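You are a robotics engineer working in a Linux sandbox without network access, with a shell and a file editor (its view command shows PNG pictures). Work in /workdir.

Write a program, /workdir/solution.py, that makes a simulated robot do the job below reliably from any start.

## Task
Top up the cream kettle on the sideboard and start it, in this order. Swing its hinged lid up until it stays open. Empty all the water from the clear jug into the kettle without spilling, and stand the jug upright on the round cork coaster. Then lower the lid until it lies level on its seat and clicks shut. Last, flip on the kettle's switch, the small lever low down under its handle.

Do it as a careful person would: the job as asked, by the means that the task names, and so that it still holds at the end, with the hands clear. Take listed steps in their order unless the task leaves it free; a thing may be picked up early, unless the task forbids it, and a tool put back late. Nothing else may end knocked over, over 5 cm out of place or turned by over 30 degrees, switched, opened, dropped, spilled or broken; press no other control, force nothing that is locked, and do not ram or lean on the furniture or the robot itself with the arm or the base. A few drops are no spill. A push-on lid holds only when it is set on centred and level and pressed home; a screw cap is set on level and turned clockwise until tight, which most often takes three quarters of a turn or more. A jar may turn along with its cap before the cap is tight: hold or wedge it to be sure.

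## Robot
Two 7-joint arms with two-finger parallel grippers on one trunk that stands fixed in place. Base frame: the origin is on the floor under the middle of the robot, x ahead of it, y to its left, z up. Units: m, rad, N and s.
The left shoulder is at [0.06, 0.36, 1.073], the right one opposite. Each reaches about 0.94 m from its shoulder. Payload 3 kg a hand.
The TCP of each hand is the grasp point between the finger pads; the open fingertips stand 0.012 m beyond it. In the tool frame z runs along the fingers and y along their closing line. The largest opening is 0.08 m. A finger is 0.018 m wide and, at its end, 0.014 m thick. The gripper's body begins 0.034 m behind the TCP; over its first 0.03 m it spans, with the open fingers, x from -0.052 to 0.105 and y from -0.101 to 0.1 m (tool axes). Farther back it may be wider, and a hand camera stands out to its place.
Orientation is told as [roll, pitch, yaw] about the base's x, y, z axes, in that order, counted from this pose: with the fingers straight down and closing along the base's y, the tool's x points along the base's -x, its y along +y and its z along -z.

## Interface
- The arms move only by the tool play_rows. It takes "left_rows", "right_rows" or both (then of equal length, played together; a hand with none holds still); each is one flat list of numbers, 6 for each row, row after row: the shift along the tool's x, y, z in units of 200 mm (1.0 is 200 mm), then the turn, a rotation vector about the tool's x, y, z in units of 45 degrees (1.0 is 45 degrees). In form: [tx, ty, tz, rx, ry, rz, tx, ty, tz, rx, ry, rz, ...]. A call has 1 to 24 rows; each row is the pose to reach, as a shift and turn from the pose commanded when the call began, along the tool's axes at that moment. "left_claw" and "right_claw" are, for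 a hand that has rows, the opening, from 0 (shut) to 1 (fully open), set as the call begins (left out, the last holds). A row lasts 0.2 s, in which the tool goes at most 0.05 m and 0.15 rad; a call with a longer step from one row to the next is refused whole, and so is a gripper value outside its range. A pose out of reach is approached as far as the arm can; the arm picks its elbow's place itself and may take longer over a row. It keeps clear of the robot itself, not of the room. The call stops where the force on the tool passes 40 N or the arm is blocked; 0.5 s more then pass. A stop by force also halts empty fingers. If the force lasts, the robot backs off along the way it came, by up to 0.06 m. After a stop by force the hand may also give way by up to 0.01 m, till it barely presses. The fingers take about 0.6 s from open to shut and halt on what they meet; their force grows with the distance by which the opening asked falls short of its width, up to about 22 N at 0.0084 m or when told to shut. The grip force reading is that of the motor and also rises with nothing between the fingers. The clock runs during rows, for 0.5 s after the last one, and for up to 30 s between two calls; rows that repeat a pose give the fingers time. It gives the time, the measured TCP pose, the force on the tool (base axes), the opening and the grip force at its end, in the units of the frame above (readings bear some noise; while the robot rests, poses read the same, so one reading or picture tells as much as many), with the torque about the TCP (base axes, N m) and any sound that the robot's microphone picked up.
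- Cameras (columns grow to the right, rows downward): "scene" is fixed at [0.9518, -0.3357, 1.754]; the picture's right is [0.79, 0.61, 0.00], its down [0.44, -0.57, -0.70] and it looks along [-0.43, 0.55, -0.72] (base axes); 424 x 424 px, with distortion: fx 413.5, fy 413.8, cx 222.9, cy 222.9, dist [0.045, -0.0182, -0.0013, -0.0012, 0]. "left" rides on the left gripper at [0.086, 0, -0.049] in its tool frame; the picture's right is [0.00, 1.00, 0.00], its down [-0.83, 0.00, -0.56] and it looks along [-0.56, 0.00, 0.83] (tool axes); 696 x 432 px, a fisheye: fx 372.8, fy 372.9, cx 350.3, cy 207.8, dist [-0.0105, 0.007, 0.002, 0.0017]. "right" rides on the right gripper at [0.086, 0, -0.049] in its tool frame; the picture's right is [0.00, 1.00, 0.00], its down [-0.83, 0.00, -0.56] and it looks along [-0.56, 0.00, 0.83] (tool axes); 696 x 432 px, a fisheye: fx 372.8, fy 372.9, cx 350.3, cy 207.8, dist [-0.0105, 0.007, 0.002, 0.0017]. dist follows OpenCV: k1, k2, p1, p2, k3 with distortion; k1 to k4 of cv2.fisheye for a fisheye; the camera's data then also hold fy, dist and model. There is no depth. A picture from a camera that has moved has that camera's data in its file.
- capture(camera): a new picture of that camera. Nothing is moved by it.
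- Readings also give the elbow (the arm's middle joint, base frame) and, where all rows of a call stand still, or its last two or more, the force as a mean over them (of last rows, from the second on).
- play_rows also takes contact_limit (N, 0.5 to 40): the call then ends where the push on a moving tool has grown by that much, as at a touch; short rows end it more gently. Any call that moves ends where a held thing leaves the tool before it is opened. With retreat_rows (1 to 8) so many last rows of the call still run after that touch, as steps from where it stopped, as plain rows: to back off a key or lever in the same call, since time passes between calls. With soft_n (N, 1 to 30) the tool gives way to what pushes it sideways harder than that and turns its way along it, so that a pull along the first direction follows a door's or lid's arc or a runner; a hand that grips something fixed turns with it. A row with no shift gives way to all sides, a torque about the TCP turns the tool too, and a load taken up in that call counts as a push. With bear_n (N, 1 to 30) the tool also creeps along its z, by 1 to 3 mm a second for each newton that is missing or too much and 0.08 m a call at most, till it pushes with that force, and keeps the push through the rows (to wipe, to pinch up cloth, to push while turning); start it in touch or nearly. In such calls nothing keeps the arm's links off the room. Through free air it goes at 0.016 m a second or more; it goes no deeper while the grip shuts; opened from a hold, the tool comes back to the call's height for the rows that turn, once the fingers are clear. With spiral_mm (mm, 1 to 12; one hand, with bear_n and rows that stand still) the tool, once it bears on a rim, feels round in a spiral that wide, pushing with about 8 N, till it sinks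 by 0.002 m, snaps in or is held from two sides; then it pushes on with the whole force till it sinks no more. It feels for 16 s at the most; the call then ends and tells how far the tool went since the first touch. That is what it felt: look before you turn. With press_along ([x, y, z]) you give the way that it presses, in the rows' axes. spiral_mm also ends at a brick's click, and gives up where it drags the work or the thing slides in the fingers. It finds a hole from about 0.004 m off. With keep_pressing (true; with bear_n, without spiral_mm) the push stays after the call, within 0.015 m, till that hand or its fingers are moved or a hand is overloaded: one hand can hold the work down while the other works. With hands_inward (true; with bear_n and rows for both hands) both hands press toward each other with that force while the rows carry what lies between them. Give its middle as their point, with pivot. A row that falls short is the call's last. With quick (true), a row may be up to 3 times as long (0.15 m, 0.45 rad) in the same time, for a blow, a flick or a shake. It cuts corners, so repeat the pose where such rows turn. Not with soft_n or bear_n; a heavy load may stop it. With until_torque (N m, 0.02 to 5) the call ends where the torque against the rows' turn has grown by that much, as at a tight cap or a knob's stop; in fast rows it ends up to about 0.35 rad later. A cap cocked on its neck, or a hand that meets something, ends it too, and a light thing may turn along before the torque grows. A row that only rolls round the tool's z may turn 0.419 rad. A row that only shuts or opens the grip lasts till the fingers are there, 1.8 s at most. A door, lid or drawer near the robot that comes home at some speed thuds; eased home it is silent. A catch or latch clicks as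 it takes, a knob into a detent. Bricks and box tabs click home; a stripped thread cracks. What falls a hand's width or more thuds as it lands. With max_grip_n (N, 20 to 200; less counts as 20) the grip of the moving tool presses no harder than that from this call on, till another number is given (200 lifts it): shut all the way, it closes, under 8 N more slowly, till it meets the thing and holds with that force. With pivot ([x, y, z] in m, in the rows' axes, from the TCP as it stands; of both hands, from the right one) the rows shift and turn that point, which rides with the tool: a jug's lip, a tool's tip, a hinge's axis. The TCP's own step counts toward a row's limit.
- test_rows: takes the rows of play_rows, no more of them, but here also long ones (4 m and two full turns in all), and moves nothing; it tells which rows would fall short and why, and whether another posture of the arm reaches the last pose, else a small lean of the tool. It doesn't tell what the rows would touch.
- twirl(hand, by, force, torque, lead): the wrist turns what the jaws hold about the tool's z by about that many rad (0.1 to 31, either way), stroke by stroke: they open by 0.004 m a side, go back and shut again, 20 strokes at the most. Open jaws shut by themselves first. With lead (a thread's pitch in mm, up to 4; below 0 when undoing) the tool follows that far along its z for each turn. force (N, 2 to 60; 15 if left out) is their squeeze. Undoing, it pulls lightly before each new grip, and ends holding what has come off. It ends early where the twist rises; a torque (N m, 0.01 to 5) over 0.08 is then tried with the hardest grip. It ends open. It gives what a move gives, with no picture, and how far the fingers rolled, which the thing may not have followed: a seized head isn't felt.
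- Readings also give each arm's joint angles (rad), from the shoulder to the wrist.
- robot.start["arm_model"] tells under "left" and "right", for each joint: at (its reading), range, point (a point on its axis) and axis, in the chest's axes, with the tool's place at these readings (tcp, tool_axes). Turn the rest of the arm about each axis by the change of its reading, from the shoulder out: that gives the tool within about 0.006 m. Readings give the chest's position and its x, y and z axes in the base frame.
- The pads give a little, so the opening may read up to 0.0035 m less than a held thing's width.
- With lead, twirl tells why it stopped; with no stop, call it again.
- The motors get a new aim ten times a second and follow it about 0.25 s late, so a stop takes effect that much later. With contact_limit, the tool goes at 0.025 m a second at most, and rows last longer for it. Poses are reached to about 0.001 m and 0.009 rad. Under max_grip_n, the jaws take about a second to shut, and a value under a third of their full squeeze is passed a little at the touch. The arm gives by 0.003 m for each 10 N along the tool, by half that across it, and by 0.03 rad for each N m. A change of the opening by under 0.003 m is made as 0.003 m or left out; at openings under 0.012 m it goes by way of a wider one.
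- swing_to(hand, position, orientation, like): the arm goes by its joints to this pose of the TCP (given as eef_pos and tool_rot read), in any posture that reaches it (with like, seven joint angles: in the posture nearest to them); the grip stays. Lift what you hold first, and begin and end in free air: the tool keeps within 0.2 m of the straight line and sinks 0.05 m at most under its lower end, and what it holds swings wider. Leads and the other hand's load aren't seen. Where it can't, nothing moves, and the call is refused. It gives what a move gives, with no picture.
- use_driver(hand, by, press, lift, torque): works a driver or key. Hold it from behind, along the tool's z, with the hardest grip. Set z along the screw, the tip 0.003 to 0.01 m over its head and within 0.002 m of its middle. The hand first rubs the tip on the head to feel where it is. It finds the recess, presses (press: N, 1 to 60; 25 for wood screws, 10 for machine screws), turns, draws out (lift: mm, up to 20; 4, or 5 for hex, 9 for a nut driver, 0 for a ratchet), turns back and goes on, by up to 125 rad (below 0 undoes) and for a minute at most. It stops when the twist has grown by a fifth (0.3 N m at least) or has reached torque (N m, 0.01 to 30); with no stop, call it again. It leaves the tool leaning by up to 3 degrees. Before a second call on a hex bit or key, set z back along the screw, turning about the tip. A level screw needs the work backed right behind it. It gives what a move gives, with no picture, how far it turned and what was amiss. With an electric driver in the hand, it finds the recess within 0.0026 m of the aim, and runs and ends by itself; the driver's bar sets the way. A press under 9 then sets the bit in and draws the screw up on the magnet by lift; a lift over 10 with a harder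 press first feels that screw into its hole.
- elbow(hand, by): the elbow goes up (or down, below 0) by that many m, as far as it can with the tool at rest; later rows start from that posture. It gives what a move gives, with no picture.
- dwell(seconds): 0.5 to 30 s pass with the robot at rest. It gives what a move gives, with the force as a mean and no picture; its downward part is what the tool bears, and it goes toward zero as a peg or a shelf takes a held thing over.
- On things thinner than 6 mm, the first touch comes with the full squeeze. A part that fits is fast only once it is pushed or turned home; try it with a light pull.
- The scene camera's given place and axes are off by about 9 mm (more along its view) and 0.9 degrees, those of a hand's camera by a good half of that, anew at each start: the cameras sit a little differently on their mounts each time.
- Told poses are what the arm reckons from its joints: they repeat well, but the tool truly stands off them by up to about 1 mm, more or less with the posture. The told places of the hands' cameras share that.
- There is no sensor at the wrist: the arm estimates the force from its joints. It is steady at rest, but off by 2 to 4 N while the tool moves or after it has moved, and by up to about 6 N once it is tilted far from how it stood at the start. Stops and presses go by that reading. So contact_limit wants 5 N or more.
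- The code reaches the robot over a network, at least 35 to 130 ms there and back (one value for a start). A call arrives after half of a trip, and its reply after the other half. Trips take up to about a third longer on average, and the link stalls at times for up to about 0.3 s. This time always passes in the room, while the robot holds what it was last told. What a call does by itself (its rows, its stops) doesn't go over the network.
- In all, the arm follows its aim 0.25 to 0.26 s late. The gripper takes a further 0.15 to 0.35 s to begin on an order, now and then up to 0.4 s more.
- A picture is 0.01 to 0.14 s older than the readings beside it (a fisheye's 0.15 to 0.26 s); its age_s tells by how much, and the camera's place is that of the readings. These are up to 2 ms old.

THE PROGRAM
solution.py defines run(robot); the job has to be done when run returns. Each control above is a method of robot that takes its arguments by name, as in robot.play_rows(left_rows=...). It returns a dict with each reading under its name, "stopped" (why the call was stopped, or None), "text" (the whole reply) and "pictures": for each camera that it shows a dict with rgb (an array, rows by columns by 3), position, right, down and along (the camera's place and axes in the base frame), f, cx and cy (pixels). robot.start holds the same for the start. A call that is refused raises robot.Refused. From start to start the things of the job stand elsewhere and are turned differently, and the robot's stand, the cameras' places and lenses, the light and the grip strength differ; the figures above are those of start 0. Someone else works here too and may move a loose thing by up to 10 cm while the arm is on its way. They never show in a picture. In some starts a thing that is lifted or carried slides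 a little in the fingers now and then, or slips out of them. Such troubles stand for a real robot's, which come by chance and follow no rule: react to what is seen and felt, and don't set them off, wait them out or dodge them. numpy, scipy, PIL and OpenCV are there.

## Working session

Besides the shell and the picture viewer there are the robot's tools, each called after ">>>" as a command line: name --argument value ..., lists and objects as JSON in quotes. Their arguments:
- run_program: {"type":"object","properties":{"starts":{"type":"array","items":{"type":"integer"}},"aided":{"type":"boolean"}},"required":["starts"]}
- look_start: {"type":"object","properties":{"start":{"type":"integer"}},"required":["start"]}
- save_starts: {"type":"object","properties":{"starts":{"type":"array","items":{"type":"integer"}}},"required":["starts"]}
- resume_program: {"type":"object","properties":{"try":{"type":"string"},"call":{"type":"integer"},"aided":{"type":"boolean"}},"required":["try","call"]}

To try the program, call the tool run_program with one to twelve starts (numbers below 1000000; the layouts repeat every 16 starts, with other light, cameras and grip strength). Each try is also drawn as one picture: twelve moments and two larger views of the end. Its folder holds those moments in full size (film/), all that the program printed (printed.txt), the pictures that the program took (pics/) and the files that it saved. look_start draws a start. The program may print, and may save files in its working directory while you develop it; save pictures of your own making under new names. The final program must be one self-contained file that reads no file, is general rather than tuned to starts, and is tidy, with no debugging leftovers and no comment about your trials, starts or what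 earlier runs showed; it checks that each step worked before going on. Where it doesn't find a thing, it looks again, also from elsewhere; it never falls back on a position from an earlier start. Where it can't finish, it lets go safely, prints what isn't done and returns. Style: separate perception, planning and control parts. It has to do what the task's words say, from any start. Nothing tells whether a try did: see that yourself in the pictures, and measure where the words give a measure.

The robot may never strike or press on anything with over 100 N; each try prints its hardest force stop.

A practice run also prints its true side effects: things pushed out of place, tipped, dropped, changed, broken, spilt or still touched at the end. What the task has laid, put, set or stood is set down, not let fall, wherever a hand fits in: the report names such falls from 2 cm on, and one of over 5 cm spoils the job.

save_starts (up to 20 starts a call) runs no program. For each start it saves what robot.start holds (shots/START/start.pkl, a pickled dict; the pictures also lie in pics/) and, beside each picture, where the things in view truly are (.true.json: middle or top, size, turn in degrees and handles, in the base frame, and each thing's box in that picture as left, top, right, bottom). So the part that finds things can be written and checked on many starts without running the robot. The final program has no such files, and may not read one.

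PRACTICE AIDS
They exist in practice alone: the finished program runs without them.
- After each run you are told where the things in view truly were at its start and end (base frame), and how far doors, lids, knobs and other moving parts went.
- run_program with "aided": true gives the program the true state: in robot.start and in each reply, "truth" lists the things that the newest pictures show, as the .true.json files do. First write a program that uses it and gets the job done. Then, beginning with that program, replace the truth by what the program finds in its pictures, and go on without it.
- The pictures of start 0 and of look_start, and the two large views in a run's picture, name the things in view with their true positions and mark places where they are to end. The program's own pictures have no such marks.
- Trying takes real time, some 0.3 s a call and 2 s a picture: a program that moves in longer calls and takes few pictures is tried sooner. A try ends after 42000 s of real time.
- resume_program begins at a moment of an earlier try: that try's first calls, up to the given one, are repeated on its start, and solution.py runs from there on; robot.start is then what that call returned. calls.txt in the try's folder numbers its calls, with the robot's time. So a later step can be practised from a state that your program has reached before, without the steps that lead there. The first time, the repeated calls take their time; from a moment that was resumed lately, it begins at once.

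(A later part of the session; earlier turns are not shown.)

```bash
cd /workdir && cat src/g_control.py
```

```text
# ======================================================================================
# Control
# ======================================================================================

class Hitch(Exception):
    """Something went otherwise than planned; the step can be begun again."""


def expect(condition, otherwise):
    if not condition:
        raise Hitch(otherwise)


class Arm:
    """One arm with its gripper and camera. `aim` is the pose that it was last told."""

    def __init__(self, robot, side, room):
        start = robot.start
        self.robot, self.side, self.other = robot, side, None
        self.read(start)
        self.aim = self.home = self.pose
        self.opening = self.width
        chest = Pose(start["chest position"], np.transpose(start["chest axes"]))
        self.planner = Planner(Kinematics(start["arm_model"][side], chest), room)
        self.camera = self.pose.inv @ camera_pose(start["pictures"][side])
        self.mount = Mount(0.004, 0.007)

    def read(self, reply):
        R = Rotation.from_euler("xyz", reply[self.side + "_tool_rot"]).as_matrix() @ TOOL_DOWN
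        self.pose = Pose(reply[self.side + "_eef_pos"], R)
        self.joints = np.array(reply[self.side + "_joint angles"])
        self.width = reply[self.side + "_grip_width"]
        self.load = -reply[self.side + "_wrist_force"][2]
        self.clicked = "click" in str(reply.get("heard"))
        self.stopped = reply.get("stopped")

    def balls(self):
        return self.planner.kin.balls(self.joints[None])[0]

    def rest(self, seconds=0.5):
        self.read(self.robot.dwell(seconds=seconds))

    def look(self):
        self.rest()
        return View(self.robot.capture(camera=self.side)["pictures"][self.side], self.mount, self.pose, self.width)

    def follow(self, poses, **options):
        """Play one row for each pose; False if the arm was stopped or fell short."""
        for first in range(0, len(poses), 24):
            part = poses[first:first + 24]
            steps = [self.aim.inv @ pose for pose in part]
            rows = np.concatenate([np.r_[step.p / 0.2, to_rotvec(step.R) / (np.pi / 4)] for step in steps])
            reply = self.robot.play_rows(**{self.side + "_rows": rows.tolist(),
                                            self.side + "_claw": min(self.opening / 0.08, 1.0)}, **options)
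            self.read(reply)
            self.aim = part[-1]
            if self.stopped or any("out of reach" in key for key in reply):
                distance, angle = self.pose.gap(self.aim)
                self.aim = self.pose
                if self.stopped or distance > 0.008 or angle > 0.1:
                    return False
        return True

    def glide(self, poses, step=0.03, swing=0.1, **options):
        """Go through the poses on straight ways, by at most `step` and `swing` in a row."""
        return self.follow(chain([self.aim] + poses, step, swing), **options)

    def move(self, poses, step=0.03, swing=0.1, **options):
        if not self.glide(poses, step, swing, **options):
            raise Hitch(self.stopped or "the arm fell short")

    def grip(self, opening):
        self.opening = opening
        self.follow([self.aim])

    def swing(self, pose, q, splits=3):
        """Go by the joints to a posture, in parts where one swing would take another way."""
        if splits and self.planner.strays(self.joints, q):
            halfway = (self.joints + q) / 2
            self.swing(self.planner.kin.pose(halfway), halfway, splits - 1)
            return self.swing(pose, q, splits - 1)
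        orientation = Rotation.from_matrix(pose.R @ TOOL_DOWN).as_euler("xyz")
        self.read(self.robot.swing_to(hand=self.side, position=pose.p.tolist(), orientation=orientation.tolist(),
                                      like=q.tolist()))
        self.aim = self.pose if self.stopped else pose
        expect(not self.stopped, self.stopped)

    def can_make(self, strokes, touching):
        return self.planner.choose(strokes, self.joints, self.other.balls(), touching)[0] is not None

    def go_for(self, strokes, touching=None):
        """Swing to the beginning of one of the strokes, in a posture that serves all of it."""
        stroke, q = self.planner.choose(strokes, self.joints, self.other.balls(), touching)
        expect(stroke, "the arm can't get there")
        for attempt in range(4):
            for route in self.planner.routes(self.joints, q, self.other.balls())[3 * attempt:][:1]:
                with suppress(self.robot.Refused):
                    for via in route[:-1]:
                        self.swing(self.planner.kin.pose(via), via)
                    self.swing(stroke.approach[0], q)
                    return stroke
        raise Hitch("there is no free way for the arm")

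    def look_from(self, eye, target, up=UP):
        self.go_for(looks(self.camera, eye, target, up))
        return self.look()

    @contextmanager
    def making(self, strokes, touching, opening):
        """Approach for one of the strokes; whatever comes of it, let go afterwards and withdraw."""
        stroke = self.go_for(strokes, touching)
        self.opening = opening
        self.move(stroke.approach[1:])
        hover = self.aim
        try:
            yield stroke
        finally:
            if self.aim is hover:
                self.glide(stroke.approach[-2::-1])
            else:
                if self.opening < opening:
                    self.grip(opening)
                clear, away = stroke.leave(self.aim)
                self.glide([clear], 0.007)
                self.glide([away])


class Job:
    """The steps of the job. Each one looks how things stand, does what is next, and tells if it is done."""

    SURVEY = [((0.11, 0.24, 0.37), UP), ((0.18, 0.14, 0.42), EY), ((0.2, -0.04, 0.46), -EY)]
    CLOSE_WATCH = (-0.15, 0.34, 0.38), (0.08, 0.0, 0.2)
    FAR_WATCH = (-0.3, 0.4, 0.4), (0.0, 0.0, 0.12)

    def __init__(self, robot):
        self.robot, self.room = robot, Room()
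        self.hand, self.watcher = Arm(robot, "left", self.room), Arm(robot, "right", self.room)
        self.hand.other, self.watcher.other = self.watcher, self.hand
        self.shoulder = vec(*self.hand.planner.column.p[:2], TABLE)
        self.watch_post = self.CLOSE_WATCH
        self.surveyed = self.shut_knob = self.stand = None
        self.emptied = False

    # ---- Looking

    def scene_view(self):
        return View(self.robot.capture(camera="scene")["pictures"]["scene"], Mount(0.007, 0.012))

    def overviews(self):
        """Wide pictures, each with the middle of the ground that it covers."""
        yield self.scene_view(), self.shoulder + 0.5 * EX
        for degrees in (0, -30, 35, 70):
            middle = self.shoulder + 0.65 * heading(degrees)
            with suppress(Hitch):
                yield self.hand.look_from(self.shoulder + 0.42 * heading(degrees) + 0.6 * UP, middle + 0.1 * UP), middle

    def search_kettle(self, outline):
        """The kettle's rough pose, the wide picture that shows it, and the close one that bears it out."""
        for view, middle in self.overviews():
            for guess in spot_kettle(view, middle, 0.55):
                if 0.4 < span(guess.p - self.shoulder) < 1.0:
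                    with suppress(Hitch):
                        eye = guess.p + 0.22 * unit(self.shoulder - guess.p) + 0.46 * UP
                        close = self.hand.look_from(eye, guess.p + 0.14 * UP)
                        pose = confirm_kettle(close, outline, Pose(guess.p, (self.room.kettle or guess).R))
                        if pose:
                            return pose, view, close
        raise Hitch("the kettle isn't to be seen")

    def survey_kettle(self):
        """Measure the kettle from three sides, which also shows how the hands' cameras are mounted."""
        room = self.room
        outline = partial(Kettle.outline, degrees=room.lid)
        rough, overview, first = self.search_kettle(outline)
        room.kettle, room.wall = rough, room.wall or find_wall([overview, first], rough)
        self.watcher.go_for(looks(self.watcher.camera, *rough(self.watch_post), UP))
        views = [first] + [self.hand.look_from(rough(eye), rough(0.13 * UP), rough.R @ up) for eye, up in self.SURVEY]
        seen = find_kettle(views, outline, rough, self.hand.mount)
        expect(seen.support.mean() > 0.75, "the pictures of the kettle don't agree")
        room.kettle = seen.pose
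        self.sight_watcher()
        self.surveyed = seen.pose

    def sight_watcher(self):
        """Set the watching camera's mount by the kettle."""
        view = self.watcher.look()
        seen = fit([view], Kettle.body_outline, upright(self.room.kettle), (20, 10, 5, 3), [view.mount])
        if seen.support[0] < 0.55:
            self.surveyed = None
            raise Hitch("the watching camera doesn't show the kettle in its place")
        if self.shut_knob is None:
            self.shut_knob = knob_patch(view, self.room.kettle, 0.0)

    def watch_kettle(self, tolerance=np.inf):
        """A picture by the watching camera; the kettle's pose is brought up to date by it."""
        view = self.watcher.look()
        seen = fit([view], Kettle.body_outline, upright(self.room.kettle, 0.004, 3), (8, 4, 3))
        if seen.support[0] < 0.45 or span(seen.pose.p - self.surveyed.p) > 0.008:
            self.surveyed = None
            raise Hitch("the kettle isn't where it was")
        distance, angle = seen.pose.gap(self.room.kettle)
        self.room.kettle = seen.pose
        expect(distance + 0.03 * angle < tolerance, "the kettle has shifted")
        return view

    def lid_angle(self):
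        angle = find_lid(self.watch_kettle(), self.room.kettle, self.shut_knob)
        if angle is None:
            self.surveyed = None
            raise Hitch("the lid isn't to be seen")
        self.room.lid = angle
        return angle

    def note_jug(self, pose):
        raised = self.room.coaster and span(pose.p - self.room.coaster.p) < 0.08
        self.room.jug = Pose.standing(vec(*pose.p[:2], TABLE + Coaster.HEIGHT * bool(raised)), pose.yaw)

    def survey_top(self):
        """Look down on the sideboard from one place after another until the jug and the coaster are found."""
        room = self.room
        kettle_x, shoulder_x = room.wall.inv([room.kettle.p, self.shoulder])[:, 0]
        places = [kettle_x + np.copysign(offset, shoulder_x - kettle_x) for offset in (0.27, 0.41, 0.55, 0.34, 0.2)]
        views, jug = [], None
        for y, x in product((0.36, 0.26), places):
            with suppress(Hitch):
                views.append(self.hand.look_from(*room.wall([(x, y, 0.54), (x, y - 0.08, 0.2)]), -room.wall.R[:, 1]))
                if not room.jug:
                    room.wall = fit(views, Wall.outline, upright(room.wall, 0.03, 5), (30, 12, 4)).pose
                if len(views) > 1:
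                    middle = room.wall(vec(room.wall.inv(views[-2].pose.p)[0] / 2 + x / 2, 0.24, Coaster.HEIGHT / 2))
                    jug, coaster = find_jug(views[-2:], middle, 0.24) or jug, find_coaster(views[-2:], middle, 0.27)
                    covered = jug and room.coaster and span(jug.p - room.coaster.p) < 0.03
                    if jug and (coaster or covered):
                        room.coaster = coaster or room.coaster
                        return self.note_jug(jug)
        raise Hitch("the coaster isn't to be seen" if jug else "the jug isn't to be seen standing")

    def sight_jug(self):
        """Look at the jug from close by; gives the small motion from where it was thought to be."""
        thought = self.room.jug
        seen = confirm_jug(self.hand.look(), thought)
        expect(seen, "the jug isn't where it was")
        self.note_jug(seen)
        distance, angle = self.room.jug.gap(thought)
        expect(distance < 0.015 and angle < 0.2, "the jug has shifted")
        return self.room.jug @ thought.inv

    # ---- The jug

    def take_up(self, stroke, least, most):
        """Close in on the jug, shut the fingers on a part of it that is so wide, and give the lifted pose."""
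        hand, shift = self.hand, self.sight_jug()
        hand.move([shift @ stroke.entry[0]], 0.015)
        hand.move([shift @ stroke.entry[1]], 0.005, contact_limit=7)
        hand.grip(0.0)
        expect(least < hand.width < most, "the fingers missed the jug")
        return shift @ stroke.work[0]

    def set_down(self, height, relief):
        """Sink step by step until the top takes so many N off the hand, as it should by this height."""
        hand = self.hand
        hand.rest()
        carried = hand.load
        while hand.width > 0.002 and carried - hand.load < relief and hand.aim.p[2] > height - 0.01:
            if not hand.glide([hand.aim.shifted(-0.0035 * UP)], 0.002):
                break

    def carry(self, goals, still_wanted=lambda: True):
        """Carry the jug to one of the goals, or back again if that is no longer wanted when it gets there."""
        hand, room = self.hand, self.room
        with hand.making(carry_strokes(room, goals, self.stand.p), "jug", PINCH_WIDTH) as stroke:
            lifted = self.take_up(stroke, 0.002, 0.009)
            try:
                hand.move([lifted], 0.005)
                hand.move(stroke.work[1:], 0.015, 0.08)
                expect(hand.width > 0.002, "the jug has left the fingers")
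                if not still_wanted():
                    hand.move(stroke.work[-2::-1], 0.015, 0.08)
            finally:
                self.set_down(TABLE + stroke.grip.p[2], 7)
                self.note_jug(hand.aim @ stroke.grip.inv)

    def serves_as_stand(self, stand):
        """Whether the jug can be brought there, leaves the way to the lid free, and can be taken up to pour."""
        hand, room = self.hand, self.room
        found, room.jug = room.jug, stand
        usable = (hand.can_make(pour_strokes(room.kettle, stand), "jug")
                  and (room.lid > 10 or hand.can_make(unlatch_strokes(room.kettle), "kettle")))
        room.jug = found
        return usable and hand.can_make(carry_strokes(room, [stand], stand.p), "jug")

    def ready_jug(self):
        """Stand the jug before the spout, with its handle to the hand."""
        if self.stand and all(np.less(self.room.jug.gap(self.stand), (0.025, 0.25))):
            return
        self.stand = next(filter(self.serves_as_stand, pouring_stands(self.room)), None)
        expect(self.stand, "there is no free place for the jug")
        self.carry([self.stand])
        self.survey_top()

    def tip_jug(self, grip):
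        """Tip the jug by stages, each aimed anew by where the watching camera shows it in the fingers."""
        hand, room = self.hand, self.room
        tilt, yaw, unseen = 46.0, POUR_YAW, 0
        try:
            for _ in range(16):
                view = self.watch_kettle()
                expect(find_raised_lid(view, room.kettle, np.arange(65.0, 88.0, 0.5)), "the lid isn't open")
                jug = find_held_jug(view, hand.aim @ grip.inv, hand.aim.p)
                unseen = 0 if jug else unseen + 1
                expect(unseen < 3 and hand.width > 0.005, "the jug isn't to be seen in the hand")
                if jug:
                    grip, tilt = jug.inv @ hand.aim, jug.tilt
                    yaw = np.clip((room.kettle.inv @ jug).yaw, POUR_YAW - 12, POUR_YAW + 12)
                if tilt > TILT_EMPTY:
                    hand.rest(4.0)
                    self.emptied = True
                    return grip
                expect(tilt < 55 or hand.width < 0.021, "the handle is twisting out of the fingers")
                goal = min(tilt + np.interp(tilt, [45, 66, 88, 96], [14, 7, 7, 14]), TILT_LAST)
                rate = np.interp(tilt, [55, 68, 92, 100], [1.5, 0.4, 0.4, 0.8])
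                poses = [pour_pose(room.kettle, grip, t, yaw) for t in np.linspace(tilt, goal, 4)]
                hand.move(poses, 0.004, np.radians(rate))
                tilt = goal
            raise Hitch("the jug doesn't tip far enough")
        finally:
            hand.glide([pour_pose(room.kettle, grip, t, yaw) for t in np.arange(tilt, 50, -6)], 0.015, 0.06)

    # ---- The steps

    def open_lid(self):
        hand, room = self.hand, self.room
        angle = self.lid_angle()
        if angle > Kettle.WIDE:
            return True
        if angle > 45:
            with hand.making(nudge_strokes(room.kettle, angle), "kettle", 0.0) as stroke:
                self.watch_kettle(0.004)
                hand.move(stroke.entry + stroke.work, 0.008)
            return False
        self.ready_jug()
        strokes = unlatch_strokes(room.kettle) if angle < Kettle.AJAR / 2 else raise_strokes(room.kettle, angle)
        with hand.making(strokes, "kettle", PINCH_WIDTH) as stroke:
            self.watch_kettle(0.002)
            hand.move(stroke.entry, 0.008)
            hand.grip(0.0)
            expect(abs(hand.width - Kettle.KNOB_WIDTH) < 0.005, "the fingers missed the knob")
            hand.follow(stroke.work)
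        return False

    def empty_jug(self):
        hand, room = self.hand, self.room
        if self.emptied or not self.open_lid():
            return self.emptied
        self.ready_jug()
        with hand.making(pour_strokes(room.kettle, room.jug), "jug", LOOP_WIDTH) as stroke:
            lifted, grip = self.take_up(stroke, 0.011, 0.023), stroke.grip
            way_back = [lifted]
            try:
                hand.move([lifted], 0.008)
                hand.move(stroke.work[1:2], 0.015)
                expect(hand.width > 0.005, "the jug has left the fingers")
                way_back.insert(0, stroke.work[1])
                hand.move(stroke.work[2:4], 0.01, 0.05)
                grip = self.tip_jug(hanging_grip(46))
            finally:
                if hand.width > 0.005:
                    hand.glide(way_back, 0.015, 0.06)
                self.set_down(TABLE + grip.p[2], 16)
        return True

    def put_jug_on_coaster(self):
        room = self.room

        def coaster_below():
            seen = find_coaster([self.hand.look()], room.coaster.p, 0.13)
            return not seen or span(seen.p - room.coaster.p) < 0.015

        self.survey_top()
        if span(room.jug.p - room.coaster.p) < 0.015:
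            return True
        goals = [Pose.standing(room.coaster.p, room.wall.yaw + turned) for turned in (90, 135, 45, 175, 5)]
        self.carry(goals, coaster_below)
        return False

    def push_until_click(self, strokes, most):
        """Push on by small steps until a click is heard, or with so many N at the most."""
        hand = self.hand
        with hand.making(strokes, "kettle", 0.0) as stroke:
            self.watch_kettle(0.004)
            hand.move(stroke.entry, 0.008)
            free = hand.load
            for pose in stroke.work:
                hand.move([pose], 0.001)
                if hand.clicked or free - hand.load > most:
                    break
            return hand.clicked

    def shut_lid(self):
        hand = self.hand
        before = self.lid_angle()
        if before > 15:
            with hand.making(lower_strokes(self.room.kettle), "kettle", LID_STRADDLE) as stroke:
                self.watch_kettle(0.004)
                hand.move(stroke.entry, 0.01)
                hand.grip(LID_CRADLE)
                hand.move(stroke.work, 0.01)
            return False
        clicked = self.push_until_click(latch_strokes(self.room.kettle), 30)
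        after = self.lid_angle()
        return after < Kettle.AJAR / 2 or (clicked and before - after > Kettle.AJAR / 2)

    def switch_on(self):
        if self.watch_post is self.CLOSE_WATCH:
            self.watcher.go_for(looks(self.watcher.camera, *self.room.kettle(self.FAR_WATCH), UP))
            self.watch_post = self.FAR_WATCH
            self.sight_watcher()
        if lamp_glow(self.watch_kettle(), self.room.kettle) > 0.9:
            return True
        self.push_until_click(switch_strokes(self.room.kettle), 26)
        return False

    def complete(self, step, rounds=12):
        """Repeat a step until it is done; after a hitch, look at everything afresh."""
        fresh = self.room.jug is not None
        for _ in range(rounds):
            try:
                if not self.surveyed:
                    self.survey_kettle()
                if not fresh:
                    self.survey_top()
                    fresh = True
                if step():
                    return True
            except (Hitch, self.robot.Refused) as hitch:
                print(f"Looking again: {hitch}.")
                fresh = False
        return False

    def run(self):
        steps = {"open the lid": self.open_lid, "empty the jug into the kettle": self.empty_jug,
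                 "stand the jug on the coaster": self.put_jug_on_coaster, "shut the lid": self.shut_lid,
                 "switch the kettle on": self.switch_on}
        left = list(dropwhile(lambda name: self.complete(steps[name]), steps))
        with suppress(Hitch):
            self.hand.go_for([Stroke([self.hand.home])])
        print("Not done: " + ", ".join(left) + "." if left else "The kettle is topped up, shut and switched on.")


def run(robot):
    Job(robot).run()
```

```bash
cd /workdir && cat dev/spy.py dev/sum.sh; ls runs | tail -15; grep -n -i "stop" runs/032_start39/log.txt | head; wc -l runs/032_start39/log.txt
```

```text
import time,traceback
_T={};_J=[None];_clock=[0]
_f=lambda v,n=0:','.join(f'{x:.{n}f}' for x in v)
def _tj():
    t=_T.get('water jug')
    return t and Pose.standing(np.array(t['centre'])*vec(1,1,0)-heading(t['yaw'])*0.025+UP*t['foot_top_z'][0],t['yaw'])
def _k(p): 
    K=_J[0].room.kettle;return 'None' if p is None else _f(K.inv(p.p)*1e3)+f'/{wrap(p.yaw-K.yaw):.0f}'
_log=open('log.txt','w')
def _say(*a): _pr(f'{_clock[0]:.0f}',*a,file=_log,flush=True)
_pr=print
def print(*a): _say(*a);_pr(f'{_clock[0]:.0f}',*a)
def _wrap(o,name,after):
    g=o[name] if isinstance(o,dict) else getattr(o,name)
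    def w(*a,**k):
        r=g(*a,**k);after(r,*a,**k);return r
    o.__setitem__(name,w) if isinstance(o,dict) else setattr(o,name,w)
def _read(r,s,d):
    _T.update({t['name']:t for t in d.get('truth',[])});_clock[0]=d['clock']
    x=[f'{k[:30]}:{str(v)[:110]}' for k,v in d.items() if v and (k in('stopped','heard') or 'out of reach' in k)]
    if x: _say('   !',*x,'load',s.load,'w',s.width,'z',round(s.pose.p[2]-TABLE,4))
_wrap(Arm,'read',_read)
_sup=[0]
def _top(f):
    f=sorted(f,key=lambda x:-x.support.mean());return [x.support.mean() for x in f[:1]+[y for y in f if span(y.pose.p-f[0].pose.p)>.01][:1]]
_wrap(globals(),'best_fit',lambda r,f,l:_sup.__setitem__(0,_f(_top(f),2)))
_wrap(globals(),'fit',lambda r,v,o,p,re,m=():m and _say('calib',_f(r.pose.p,4),round(r.pose.yaw,1),_f(r.support,2),_f(m[0].values,1)) or (re==(8,4,3) and (r.support[0]<0.6 or span(r.pose.p-_J[0].room.kettle.p)>0.0012) and _say('watch',_k(r.pose),_f(r.support,2))))
_wrap(globals(),'find_jug',lambda r,*a:_say('jug',_k(r),_sup[0],*(['true',_k(_tj())] if _tj() else [])))
_wrap(globals(),'confirm_jug',lambda r,*a:_say('cjug',_k(r),_sup[0],*(['true',_k(_tj())] if _tj() else [])))
_wrap(globals(),'find_coaster',lambda r,*a:_say('coaster',_k(r),_sup[0]))
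_wrap(globals(),'find_lid',lambda r,v,k,p:_say('lid',r and round(r,1),round(max(knob_patch(v,k,a)@p for a in np.arange(-2,12,.2)),2),_T.get('kettle lid',{}).get('now','')))
_wrap(globals(),'lamp_glow',lambda r,*a:_say('lamp',round(r,2)))
_wrap(globals(),'find_held_jug',lambda r,*a:_say('held',r and f'tilt {r.tilt:.0f} yaw {wrap(r.yaw-_J[0].room.kettle.yaw):.0f} lip '+_f(_J[0].room.kettle.inv(r(Jug.LIP))*1e3)+' grip '+_f(r.inv(_J[0].hand.pose.p)*1e3),_sup[0][:4],'w',_J[0].hand.width,'L',_J[0].hand.load))
_wrap(Arm,'grip',lambda r,s,o:o==0 and _say('grip',s.width,'L',s.load))
_wrap(Arm,'go_for',lambda r,s,st,t=None:t and _say('>>',st.__name__,_f(s.joints,1)))
def run(robot):
    t=time.process_time();_J[0]=Job(robot)
    sw=robot.swing_to
    class R:
        def __getattr__(s,n): return getattr(robot,n)
        def swing_to(s,**k):
            try: return sw(**k)
            except robot.Refused as e: _say('REFUSED',str(e)[:200]);raise
    _J[0].hand.robot=_J[0].watcher.robot=R()
    _J[0].run();_say('cpu',round(time.process_time()-t))
_sd=Job.set_down
def _set_down(s,h,r):
    o=[];g=s.hand.glide
    def gl(*a,**k): x=g(*a,**k);o.append(f'{(s.hand.aim.p[2]-h)*1e3:.0f}:{s.hand.load:.0f}');return x
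    s.hand.glide=gl;l=s.hand.load;_sd(s,h,r);del s.hand.glide;_say('down',l,*o[-7:])
Job.set_down=_set_down
#!/bin/bash
# compact summary of logs
for d in /workdir/runs/$1*; do echo "== $(basename $d)"; python3 - $d/log.txt <<'EOP'
import sys,re
o=[];held=[]
for l in open(sys.argv[1]):
    w=l.split()
    if w[1]=='held':
        held.append('None' if w[2]=='None' else f"{w[3]}[{w[7].rsplit(',',1)[0]}]z{w[9].split(',')[2]}w{float(w[12])*1e3:.0f}" );continue
    if held: o.append('H '+' '.join(held if len(held) not in(8,9) or 'None' in held else held[:1]+held[5:6]+held[-2:]));held=[]
    if w[1]=='down': o.append('down '+w[2]+' '+' '.join(w[-3:]))
    elif w[1]=='lid': o.append('lid'+w[2])
    elif w[1]=='lamp': o.append('lamp'+w[2])
    elif w[1] in('jug','cjug','coaster'):
        s=float(w[3].split(',')[0]) if len(w)>3 else 0
        if s<(0.78 if w[1]!='coaster' else 0.52): o.append(' '.join(w[1:4]))
    elif w[1]=='grip': o.append('g%.1f'%(float(w[2])*1e3))
    elif w[1]=='!' and 'click' in l: o.append('click'+w[4])
    elif 'short by 0.0 m' in l or w[1] in('>>','calib','The'): pass
    else: o.append(' '.join(w[1:])[:110])
print(' | '.join(dict.fromkeys(o) if len(o)>45 else o))
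EOP
done
030_start31
031_start13
031_start3
032_start36
032_start37
032_start38
032_start39
032_start40
032_start41
032_start42
032_start43
032_start44
032_start48
032_start49
032_start50
15:106    ! stopped:stopped in row 11 (left hand): the force on the tool passed its limit at 40 N (the readings are from after the load 1.6 w 0.0227 z 0.245
56 runs/032_start39/log.txt
```

```bash
cd /workdir && cat src/c_sight.py src/d_find.py src/e_kin.py
```

```text
# ======================================================================================
# Perception
# ======================================================================================

Match = namedtuple("Match", "points pixels normals strength")
Fit = namedtuple("Fit", "pose support")


def camera_pose(picture):
    frame = np.column_stack([picture["right"], picture["down"], picture["along"]])
    return Pose(picture["position"], Rotation.from_matrix(frame).as_matrix())


def sample(image, pixels):
    return map_coordinates(image, [pixels[..., 1], pixels[..., 0]], order=1, mode="nearest")


class Mount:
    """How far a camera truly sits off its told place."""

    def __init__(self, shift, angle):
        self.spread = np.repeat([shift, angle], 3)
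        self.set(np.zeros(6))

    def set(self, values):
        self.values = values
        error = values * self.spread
        self.pose = Pose(error[:3], from_rotvec(error[3:]))


class View:
    """One picture with its camera's geometry; `tool` and `width` tell where the fingers hide it."""

    def __init__(self, picture, mount, tool=None, width=0.0):
        self.told, self.mount = camera_pose(picture), mount
        self.focal = vec(picture["f"], picture.get("fy", picture["f"]))
        self.centre = vec(picture["cx"], picture["cy"])
        self.distortion = picture.get("dist", np.zeros(5))
        self.fisheye = picture.get("model") == "fisheye"
        rgb = cv2.GaussianBlur(np.asarray(picture["rgb"], np.float32), (0, 0), 0.7)
        self.grey = rgb.mean(2)
        self.brown = np.log((rgb[..., 0] + 10) / (rgb[..., 1] + 10))
        self.free = np.zeros(self.grey.shape, np.float32)
        self.free[4:-4, 4:-4] = 1.0
        if tool is not None:
            self.mask_fingers(tool, width)

    def mask_fingers(self, tool, width):
        tip = [(-0.004, 0.016), (0.019, 0.016), (-0.004, -0.012), (0.019, -0.012)]
        shank = [(0.002, -0.012), (0.019, -0.002), (0.008, -0.036), (0.032, -0.036)]
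        for side in (1, -1):
            for section in (tip, shank):
                corners = [(x, side * (width / 2 + y), z) for y, z in section for x in (-0.012, 0.012)]
                cv2.fillConvexPoly(self.free, cv2.convexHull(self.project(tool(corners)).astype(np.int32)), 0.0)

    @property
    def pose(self):
        return self.told @ self.mount.pose

    def project(self, points):
        x, y, z = np.moveaxis(self.pose.inv(points), -1, 0)
        if self.fisheye:
            r = np.hypot(x, y) + 1e-9
            angle = np.arctan2(r, z)
            scale = angle * np.polyval([*self.distortion[::-1], 1.0], np.minimum(angle, 1.3) ** 2) / r
            x, y = x * scale, y * scale
        else:
            k1, k2, p1, p2, k3 = self.distortion
            x, y = x / np.maximum(z, 1e-3), y / np.maximum(z, 1e-3)
            r2 = np.minimum(x * x + y * y, 1.0)
            scale = np.polyval([k3, k2, k1, 1.0], r2) + 2 * np.clip(p1 * y + p2 * x, -0.1, 0.1)
            x, y = x * scale + p2 * r2, y * scale + p1 * r2
        return np.stack([x, y], -1) * self.focal + self.centre

    def shows(self, pixels):
        return sample(self.free, pixels) > 0.5

    def across(self, points, tangents):
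        """Pixels of outline points, the unit steps to the right of the outline, and pixels per mm."""
        pixels = self.project(points)
        along = unit(self.project(points + 1e-4 * tangents) - pixels + 1e-12)
        scales = 1e-3 * self.focal[0] / np.linalg.norm(points - self.pose.p, axis=-1, keepdims=True)
        return pixels, along[..., ::-1] * vec(-1, 1), scales

    def response(self, pixels, normals, scales, kind):
        """How strongly the picture shows a mark of this kind; about 1 for a faint but clear one."""
        if kind == TINT:
            return (sample(self.brown, pixels - normals) - sample(self.brown, pixels + normals)) / 0.05
        step = normals * (np.maximum(2.5, 2.5 * scales) if kind == LINE else 1.0)
        left, middle, right = (sample(self.grey, pixels + k * step) for k in (-1, 0, 1))
        if kind == LINE:
            return ((left + right) / 2 - 0.3 * np.abs(right - left) - middle) / (0.05 * (middle + 25))
        return (right - left) / (0.06 * ((left + right) / 2 + 25))

    def match(self, pose, outline, reach):
        """Where, within `reach` pixels across it, the picture shows each point of a thing's outline."""
        local = outline(pose.inv(self.pose.p))
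        pixels, normals, scales = self.across(*moved(local, pose)[:2])
        shown = self.shows(pixels)
        pixels, normals, scales, kinds = pixels[shown], normals[shown], scales[shown], local.kinds[shown]
        offsets = np.arange(-reach, reach + 0.1, 0.25 if reach < 7 else 1.0)
        tried = pixels[:, None] + offsets[:, None] * normals[:, None]
        response = np.zeros(tried.shape[:2])
        for kind in set(kinds):
            which = kinds == kind
            step = normals[which, None]
            for aside in (-1.5, 0.0, 1.5):
                beside = tried[which] + aside * step[..., ::-1] * vec(1, -1)
                response[which] += self.response(beside, step, scales[which, None], kind) / 3
        best = np.argmax(response * np.exp(-0.5 * (offsets / reach) ** 2), 1)
        rows = np.arange(len(best))
        return Match(local.points[shown], tried[rows, best], normals, response[rows, best])

    def misses(self, pose, match):
        return np.sum((self.project(pose(match.points)) - match.pixels) * match.normals, -1)

    def support(self, pose, outline, slack=1.5):
        """Share of a thing's outline that the picture shows in its place."""
        match = self.match(pose, outline, 2 * slack)
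        return np.sum((match.strength > 1) & (np.abs(self.misses(pose, match)) < slack)) / max(len(match.points), 12)


def fit(views, outline, place, reaches, mounts=()):
    """Fit a thing's outline to the views, searching fewer pixels across it in each round.

    `place` makes its pose from six numbers that are expected to lie within about 1 of zero.
    The errors of the given camera mounts are fitted along with it.
    """
    def apply(x):
        for k, mount in enumerate(mounts, 1):
            mount.set(x[6 * k:6 * k + 6])
        return place(x[:6])

    def residuals(x, matches, scale):
        pose = apply(x)
        misses = np.concatenate([view.misses(pose, m)[m.strength > 1] for view, m in zip(views, matches)])
        return np.r_[np.sign(misses) * np.sqrt(np.log1p((misses / scale) ** 2)), x]

    x = np.concatenate([np.zeros(6)] + [mount.values for mount in mounts])
    for reach in reaches:
        matches = [view.match(apply(x), outline, reach) for view in views]
        x = x + least_squares(lambda dx: residuals(x + dx, matches, reach / 4), np.zeros(len(x)), max_nfev=12).x
    pose = apply(x)
    return Fit(pose, np.array([view.support(pose, outline) for view in views]))


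def upright(guess, shift=0.0, degrees=0.0, rise=0.0):
    """Poses near a guess for a thing that stands upright."""
    return lambda x: Pose.standing(guess.p + vec(shift, shift, rise) * x[:3], guess.yaw + degrees * x[3])


def peaks(score, places, count):
    """The places of the highest local maxima of a score over a grid, best first."""
    score = score.astype(np.float32)
    rows, columns = np.nonzero((score == cv2.dilate(score, np.ones((9, 9)))) & (score > 0))
    return places[rows, columns][np.argsort(-score[rows, columns])[:count]]


def ring_score(view, places, radius, kind):
    """Share of a level circle about each place that the picture shows as a line or a bright disc's edge."""
    around = np.arange(0.0, 360.0, 15.0)
    points = places[..., None, :] + polar(radius, around, 0.0)
    pixels, normals, scales = view.across(points, polar(1.0, around - 90, 0.0))
    response = np.max([view.response(pixels + mm * scales * normals, normals, scales, kind) for mm in (-0.7, 0.7)], 0)
    return np.mean(np.clip(response / 2, -0.5, 1) * view.shows(pixels), -1)


def spot_kettle(view, centre, half):
    """Likely poses of the kettle: a grey lid, a bright body and a black foot with brown wood around."""
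    places = grid(centre, half, 0.008)
    toward = bearing(np.moveaxis(view.pose.p - places, -1, 0))[..., None]
    shade, brown = np.log(view.grey + 10), view.brown

    def patch(image, radius, first, last, z):
        pixels = view.project(places[..., None, :] + polar(radius, toward + np.linspace(first, last, 5), z))
        return np.ma.array(sample(image, pixels), mask=~view.shows(pixels)).mean(-1)

    steps = []
    for s in (1, -1):
        foot = patch(shade, 0.085, 10 * s, 80 * s, 0.018)
        steps += [(patch(shade, 0.063, 5 * s, 55 * s, 0.185) - patch(shade, 0.04, 10 * s, 90 * s, 0.22)) / 0.7,
                  (patch(shade, 0.077, 5 * s, 55 * s, 0.065) - foot) / 1.2,
                  (patch(shade, 0.11, 10 * s, 90 * s, 0.0) - foot) / 0.7,
                  (patch(brown, 0.095, 75 * s, 95 * s, 0.13) - patch(brown, 0.07, 30 * s, 60 * s, 0.13)) / 0.2,
                  (patch(brown, 0.08, 90 * s, 150 * s, 0.21) - patch(brown, 0.04, 90 * s, 170 * s, 0.22)) / 0.3]
    score = np.ma.stack(steps).clip(-1, 1).filled(0.3).mean(0) - 0.45
    return [Pose.standing(p, kettle_yaw(view, p)) for p in peaks(score, places, 3)]


def kettle_yaw(view, place):
    """The turn at which the kettle's handle and switch show as dark bars, and its gauge as a dark stripe."""
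    yaws = np.arange(0.0, 360.0, 2.0)
    radius, degrees, z = Kettle.DARK_BARS.T
    turned = yaws[:, None] + degrees
    pixels = np.array([view.project(place + polar(radius, turned, z) + polar(aside, turned + 90, 0.0))
                       for aside in (-0.023, 0.0, 0.023)])
    left, middle, right = np.log(sample(view.grey, pixels) + 10)
    darker = np.clip(np.minimum(left, right) - middle, 0.0, 0.5) * view.shows(pixels).all(0)
    return yaws[np.argmax(gaussian_filter1d(darker.sum(1), 2, mode="wrap"))]


def best_fit(fits, least):
    """Pose of the fit that its pictures bear out best, if they do so well enough."""
    best = max(fits, key=lambda f: f.support.mean(), default=None)
    return best.pose if best and best.support.mean() >= least else None


def confirm_kettle(view, outline, thought):
    """The kettle's rough pose near the one that it is thought to have."""
    guesses = spot_kettle(view, thought.p, 0.15)[:1]
    guesses += [Pose(guess.p, thought.R) for guess in guesses]
    pose = best_fit([fit([view], outline, upright(guess, 0.02, 3, 0.01), (12, 6, 3)) for guess in guesses], 0.6)
    return pose and Pose.standing(vec(*pose.p[:2], TABLE), pose.yaw)


def find_kettle(views, outline, rough, mount):
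    """Refine the kettle's pose with the camera's mount: first its place, then its turn, then both."""
    placed = fit(views, outline, upright(rough, 0.02), (20, 10, 5), [mount]).pose
    turned = max((fit(views, outline, upright(Pose.standing(placed.p, placed.yaw + by), 0.002, 3), (4, 3))
                  for by in range(-12, 13, 4)), key=lambda f: f.support.sum()).pose
    return fit(views, outline, upright(turned, 0.005, 3, 0.001), (4, 3, 3), [mount])


def outline_score(view, pose, outline):
    """How well, up to 1, the picture shows an outline of one kind exactly at this pose."""
    part = moved(outline(pose.inv(view.pose.p)), pose)
    pixels, normals, scales = view.across(part.points, part.tangents)
    response = view.response(pixels, normals, scales, part.kinds[0])
    return np.mean(np.maximum(response / (np.abs(response) + 3), -0.2) * view.shows(pixels))


def ring_places(views, places, radius, kind):
    """The likeliest middles of a level circle, a few from each picture."""
    return [place for view in views for place in peaks(ring_score(view, places, radius, kind) - 0.25, places, 3)]


def find_jug(views, centre, half):
    """The upright jug, by its rim; `centre` lies at the height that it stands on."""
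    fits = []
    for middle in ring_places(views, grid(centre + Jug.HEIGHT * UP, half, 0.0025), Jug.RADIUS, LINE):
        place = fit(views, Jug.outline, upright(Pose(middle - Jug.HEIGHT * UP), 0.005, 0, 0.003), (6, 4)).pose.p
        if abs(place[2] - centre[2]) < 0.012:
            guess = max((Pose.standing(place, yaw) for yaw in range(0, 360, 5)),
                        key=lambda pose: sum(outline_score(view, pose, Jug.outline) for view in views))
            fits.append(fit(views, Jug.outline, upright(guess, 0.005, 10, 0.003), (4, 3)))
    return best_fit(fits, 0.7)


def confirm_jug(view, thought):
    """The upright jug near the pose that it is thought to have."""
    guesses = [Pose.standing(place, thought.yaw) for place in grid(thought.p, 0.007, 0.007).reshape(-1, 3)]
    fits = [fit([view], Jug.outline, upright(guess, 0.005, 5, 0.003), (14, 8, 4, 3)) for guess in guesses]
    return best_fit(fits, 0.6)


def find_coaster(views, centre, half):
    """A disc of the coaster's size that is brighter than the wood and nearly as brown."""
    def brown(place, radius):
        ring = place + polar(radius, np.arange(0, 360, 15), 0.0)
        return np.median([sample(view.brown, view.project(ring)) for view in views])

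    places = grid(vec(centre[0], centre[1], TABLE + Coaster.HEIGHT), half, 0.003)
    return best_fit([fit(views, Coaster.outline, upright(Pose(place), 0.005), (4, 3))
                     for place in ring_places(views, places, Coaster.RADIUS, EDGE)
                     if brown(place, 0.035) > brown(place, 0.06) - 0.14], 0.5)


def find_held_jug(view, expected, grip):
    """The jug in the fingers, which may have swung about the grip point and slid a little."""
    def near(guess):
        return lambda x: guess.turned(from_rotvec(0.1 * x[3:]), grip).shifted(0.005 * x[:3])

    guesses = [expected.turned(turn(expected.R[:, 1], sag), grip).shifted(slide * expected.R[:, 2])
               for sag in (0, -7, 7, -14, 14) for slide in (0.0, -0.015, 0.015)]
    return best_fit([fit([view], Jug.outline, near(guess), (14, 8, 4, 3)) for guess in guesses], 0.6)


def find_raised_lid(view, kettle, angles):
    """The angle at which the picture shows the lid's outline."""
    scores = [outline_score(view, kettle, partial(Kettle.lid_outline, degrees=angle)) for angle in angles]
    return angles[np.argmax(scores)] if max(scores) > 0.3 else None


def lamp_glow(view, kettle):
    """The brightest spot on the switch, where its lamp sits, measured by the cream wall above it."""
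    paddle = view.project(kettle(Kettle.switch(Kettle.SWITCH_ON)(grid(Kettle.LAMP, 0.008, 0.001))))
    wall = view.project(kettle(polar(Kettle.radius(0.07), np.arange(100, 140, 4), 0.07)))
    return sample(view.grey, paddle).max() / np.median(sample(view.grey, wall))


def find_wall(views, kettle):
    """The longest straight border behind the kettle between the brown top and something grey."""
    yaws = bearing(-kettle.p) - 90 + np.arange(-80.0, 81.0)[:, None, None]
    distances = np.arange(0.1, 0.5, 0.005)[:, None]
    points = kettle.p + polar(np.arange(-0.7, 0.7, 0.025), yaws, 0.0) - polar(distances, yaws + 90, 0.0)
    score = 0.0
    for view in views:
        near, far = (view.project(points + polar(step, yaws + 90, 0.0)) for step in (0.02, -0.02))
        step = np.clip(sample(view.brown, near) - sample(view.brown, far), 0.0, 0.2)
        score = np.maximum(score, step * view.shows(near) * view.shows(far))
    row, column = np.unravel_index(np.argmax(cv2.GaussianBlur(score.sum(-1), (0, 0), 2)), score.shape[:2])
    yaw = yaws[row, 0, 0]
    return Pose.standing(kettle.p - distances[column, 0] * heading(yaw + 90), yaw)


def knob_patch(view, kettle, degrees):
    """The picture about the place where the knob would be at this angle of the lid, normalised."""
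    pixel = view.project(kettle(Kettle.lid(degrees)(Kettle.KNOB)))
    patch = sample(view.grey, pixel + grid(np.zeros(3), 14, 1)[..., :2]).ravel()
    return unit(patch - patch.mean() + 1e-9)


def find_lid(view, kettle, shut_knob):
    """The lid's angle: by its outline when raised, and by its knob's shift when nearly shut."""
    angles = np.arange(-2.0, 12.0, 0.2)
    likeness = [knob_patch(view, kettle, angle) @ shut_knob for angle in angles]
    angle = find_raised_lid(view, kettle, np.arange(0.0, 90.0, 0.5))
    if max(likeness) > 0.8 and (angle is None or angle < 15):
        return angles[np.argmax(likeness)]
    return angle if angle is not None and angle >= 10 else None


# ======================================================================================
# Planning: the arm and the room
# ======================================================================================

class Kinematics:
    """One arm's kinematics, for many postures at once, and the balls that cover its links."""

    LINK_RADII = [0.07, 0.07, 0.06, 0.06, 0.06, 0.06, 0.06, 0.04, 0.04, 0.055, 0.05]
    WRIST_BALLS = [[0, 0, -0.245, 0.05], [0, 0, -0.2, 0.052], [0, 0, -0.14, 0.046], [-0.06, 0, -0.125, 0.033]]
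    HAND_BALLS = ([[0.05, 0, -0.09, 0.025], [0.095, 0, -0.065, 0.028]]
                  + [[0, y, -0.01, 0.022] for y in (-0.032, 0.032)]
                  + [[0, y, z, r] for y in np.linspace(-0.075, 0.075, 5) for z, r in ((-0.06, 0.027), (-0.085, 0.031))])
    TOOL_BALLS = np.array(WRIST_BALLS + HAND_BALLS)
    RADII = np.r_[LINK_RADII, TOOL_BALLS[:, 3]]

    def __init__(self, model, chest):
        self.zero = np.array(model["at"])
        self.low, self.high = np.array(model["range"]).T
        self.points = chest(model["point"])
        self.axes = unit(model["axis"]) @ chest.R.T
        self.tool = chest @ Pose(model["tcp"], Rotation.from_matrix(np.array(model["tool_axes"]).T).as_matrix())
        self.cross = np.array([np.cross(a, np.eye(3)).T for a in self.axes])

    def forward(self, q):
        """TCP, tool axes, joint points and joint axes for postures of shape (n, 7)."""
        angle = (q - self.zero)[:, :, None, None]
        steps = np.eye(3) + np.sin(angle) * self.cross + (1 - np.cos(angle)) * (self.cross @ self.cross)
        R, t = np.broadcast_to(np.eye(3), (len(q), 3, 3)), np.zeros((len(q), 3))
        points, directions = [], []
        for i in range(7):
            points.append(R @ self.points[i] + t)
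            directions.append(R @ self.axes[i])
            R = R @ steps[:, i]
            t = points[-1] - R @ self.points[i]
        return R @ self.tool.p + t, R @ self.tool.R, np.stack(points, 1), np.stack(directions, 1)

    def pose(self, q):
        p, R, _, _ = self.forward(q[None])
        return Pose(p[0], R[0])

    def solve(self, pose, q, rounds):
        """Least joint motion from postures q to a pose, as the rows go; also what is left to it."""
        for k in range(rounds + 1):
            p, R, points, directions = self.forward(q)
            error = np.hstack([pose.p - p, 0.3 * to_rotvec(pose.R @ R.transpose(0, 2, 1))])
            miss = np.linalg.norm(error, axis=1)
            if k == rounds or miss.max() < 3e-4:
                return q, miss
            Jt = np.concatenate([np.cross(directions, p[:, None] - points), 0.3 * directions], 2)
            damped = Jt.transpose(0, 2, 1) @ Jt + (2e-5 + 0.1 * miss ** 2)[:, None, None] * np.eye(6)
            dq = (Jt @ np.linalg.solve(damped, error[:, :, None]))[:, :, 0]
            dq *= np.minimum(1.0, 0.5 / (np.abs(dq).max(1, keepdims=True) + 1e-9))
            q = np.clip(q + dq, self.low, self.high)

    def postures(self, pose, count=80):
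        """A spread of postures that reach a pose, with the shoulder facing forward."""
        low, high = np.r_[-1.5, -1.0, -1.5, 0.8, self.low[4:]], np.r_[1.5, 1.3, 1.5, 2.6, self.high[4:]]
        q, miss = self.solve(pose, np.random.RandomState(1).uniform(low, high, (count, 7)), 25)
        return q[(miss < 1e-3) & (np.abs(q[:, 0]) < 1.7)]

    def slack(self, q):
        """Angle left to the nearest joint stop, or to the stretched elbow."""
        return np.minimum(np.minimum(q - self.low, self.high - q).min(-1), q[..., 3] - 0.47)

    def balls(self, q):
        p, R, points, directions = self.forward(q)
        shoulder, upper, elbow, wrist = points[:, 0], points[:, 2], points[:, 3], points[:, 4]
        back = directions[:, 4] * np.sign(np.sum(directions[:, 4] * (elbow - wrist), 1, keepdims=True))
        hinge, side = directions[:, 3], -directions[:, 5]
        links = [shoulder + 0.45 * (upper - shoulder), shoulder + 0.75 * (upper - shoulder),
                 elbow + 0.055 * hinge, elbow - 0.055 * hinge,
                 wrist + 0.34 * back, wrist + 0.28 * back, wrist + 0.21 * back,
                 wrist + 0.14 * back + 0.07 * side, wrist + 0.07 * back + 0.085 * side,
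                 wrist, wrist + 0.08 * side]
        tool = p[:, None] + self.TOOL_BALLS[:, :3] @ R.transpose(0, 2, 1)
        return np.concatenate([np.stack(links, 1), tool], 1)


class Room:
    """What has been seen of the sideboard, and how far points lie from the things on it."""

    CLUTTER = TABLE + 0.21

    def __init__(self):
        self.wall = self.kettle = self.jug = self.coaster = None
        self.lid = 0.0

    @staticmethod
    def from_corner(a, b):
        return np.where(np.minimum(a, b) > 0, np.hypot(a, b), np.maximum(a, b))

    @classmethod
    def from_posts(cls, points, pose, posts):
        """Distance from upright cylinders, each given by its place along x, its radius and its top."""
        if pose is None:
            return np.full(points.shape[:-1], np.inf)
        local = pose.inv(points)
        return np.min([cls.from_corner(span(local - x * EX) - radius, local[..., 2] - top)
                       for x, radius, top in posts], 0)

    def from_wall(self, points):
        if self.wall is None:
            return np.full(points.shape[:-1], np.inf)
        _, y, z = np.moveaxis(self.wall.inv(points), -1, 0)
        return np.minimum(y - 0.005, self.from_corner(y - Wall.SILL_DEPTH, Wall.SILL_HEIGHT - z))

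    def from_kettle(self, points):
        return self.from_posts(points, self.kettle, Kettle.POSTS + [Kettle.LID_POST] * int(self.lid > 10))

    def from_jug(self, points):
        return self.from_posts(points, self.jug, Jug.POSTS)

    def around_jug(self, poses):
        """Least gap between the jug at these poses and the wall or the kettle."""
        x, radii, _ = np.array(Jug.POSTS).T
        points = np.array([pose(x[:, None] * EX + 0.1 * UP) for pose in poses])
        return np.min(np.minimum(self.from_wall(points), self.from_kettle(points)) - radii)


class Planner:
    """Chooses the postures of one arm. `other` stands for the balls of the other arm."""

    def __init__(self, kinematics, room):
        self.kin, self.room = kinematics, room
        self.column = Pose(kinematics.points[0])

    def clearance(self, q, other, touching=None, floor=TABLE):
        """Least gap around the arm in each posture; the hand may be at the thing named by `touching`."""
        balls, room, hand = self.kin.balls(q), self.room, len(self.kin.HAND_BALLS)
        between = np.sqrt(np.maximum((balls ** 2).sum(-1)[..., None] + (other ** 2).sum(-1) - 2 * balls @ other.T, 0))
        gaps = {"floor": balls[..., 2] - floor, "wall": room.from_wall(balls),
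                "kettle": room.from_kettle(balls), "jug": room.from_jug(balls),
                "other": (between - self.kin.RADII).min(-1) - 0.02,
                "column": room.from_posts(balls, self.column, [(0.0, 0.11, 0.1)])}
        gaps["column"][:, :6] = np.inf
        if touching:
            gaps[touching][:, -hand:] = np.inf
        return (np.min(list(gaps.values()), 0) - self.kin.RADII).min(1)

    def posture(self, poses, now, other, touching=None):
        """The best posture from which rows can follow the poses, and its merit: 1 is ample, 0 just enough."""
        first = q = self.kin.postures(poses[0])
        merit = np.ones(len(q))
        for pose in [poses[0]] + chain(poses, 0.04, 0.15):
            if len(q):
                q, miss = self.kin.solve(pose, q, 6)
                merit = np.min([merit, self.kin.slack(q) / 0.3, self.clearance(q, other, touching) / 0.025], 0)
                fine = (miss < 1e-3) & (merit > 0)
                first, q, merit = first[fine], q[fine], merit[fine]
        if not len(q):
            return None, 0.0
        best = np.argmax(merit - 0.04 * np.abs(first - now).sum(1))
        return first[best], merit[best]

    def choose(self, strokes, now, other, touching=None):
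        """The first stroke that can be made with ease, or else the best one, with its posture."""
        best = (None, None, 0.0)
        for stroke in strokes:
            q, merit = self.posture(stroke.poses(), now, other, touching)
            if merit > best[2]:
                best = (stroke, q, merit)
            if merit > 0.8:
                break
        return best[:2]

    def routes(self, now, goal, other):
        """Lists of postures that lead to the goal through free air, the best first."""
        random = np.random.RandomState(2)
        vias = (now + goal) / 2 + random.normal(size=(120, 7)) * random.uniform(0, 0.7, (120, 1))
        vias[:, 1] -= random.uniform(0, 0.6, 120)
        vias = np.vstack([(now + goal) / 2, np.clip(vias, self.kin.low + 0.2, self.kin.high - 0.2)])
        vias = vias[vias[:, 3] >= min(0.8, vias[0, 3])]
        t = np.linspace(0, 1, 15)[:, None, None]
        ways = np.concatenate([now + t * (vias - now), vias + t * (goal - vias)])
        gaps = self.clearance(ways.reshape(-1, 7), other, floor=Room.CLUTTER).reshape(ways.shape[:2])
        ramp = 0.01 * np.arange(len(gaps))[:, None]
        wanted = np.minimum(0.04, np.minimum(gaps[0] + ramp, gaps[-1] + ramp[::-1]))
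        length = np.abs(vias - now).sum(1) + np.abs(goal - vias).sum(1)
        cost = length + 60 * (wanted - gaps).max(0) + 0.6 * (np.arange(len(vias)) > 0)
        free = gaps.min(0) > min(0.012, gaps[0, 0] - 0.002, gaps[-1, 0] - 0.002)
        return [[vias[k], goal] if k else [goal] for k in np.argsort(cost) if free[k]]

    def strays(self, a, b):
        """Whether the tool leaves the straight line by more than one swing allows."""
        t = np.linspace(0, 1, 12)[:, None]
        p = self.kin.forward(a + t * (b - a))[0]
        off_line = np.linalg.norm(p - p[0] - t * (p[-1] - p[0]), axis=1).max()
        return off_line > 0.15 or p[:, 2].min() < min(p[0, 2], p[-1, 2]) - 0.035
```

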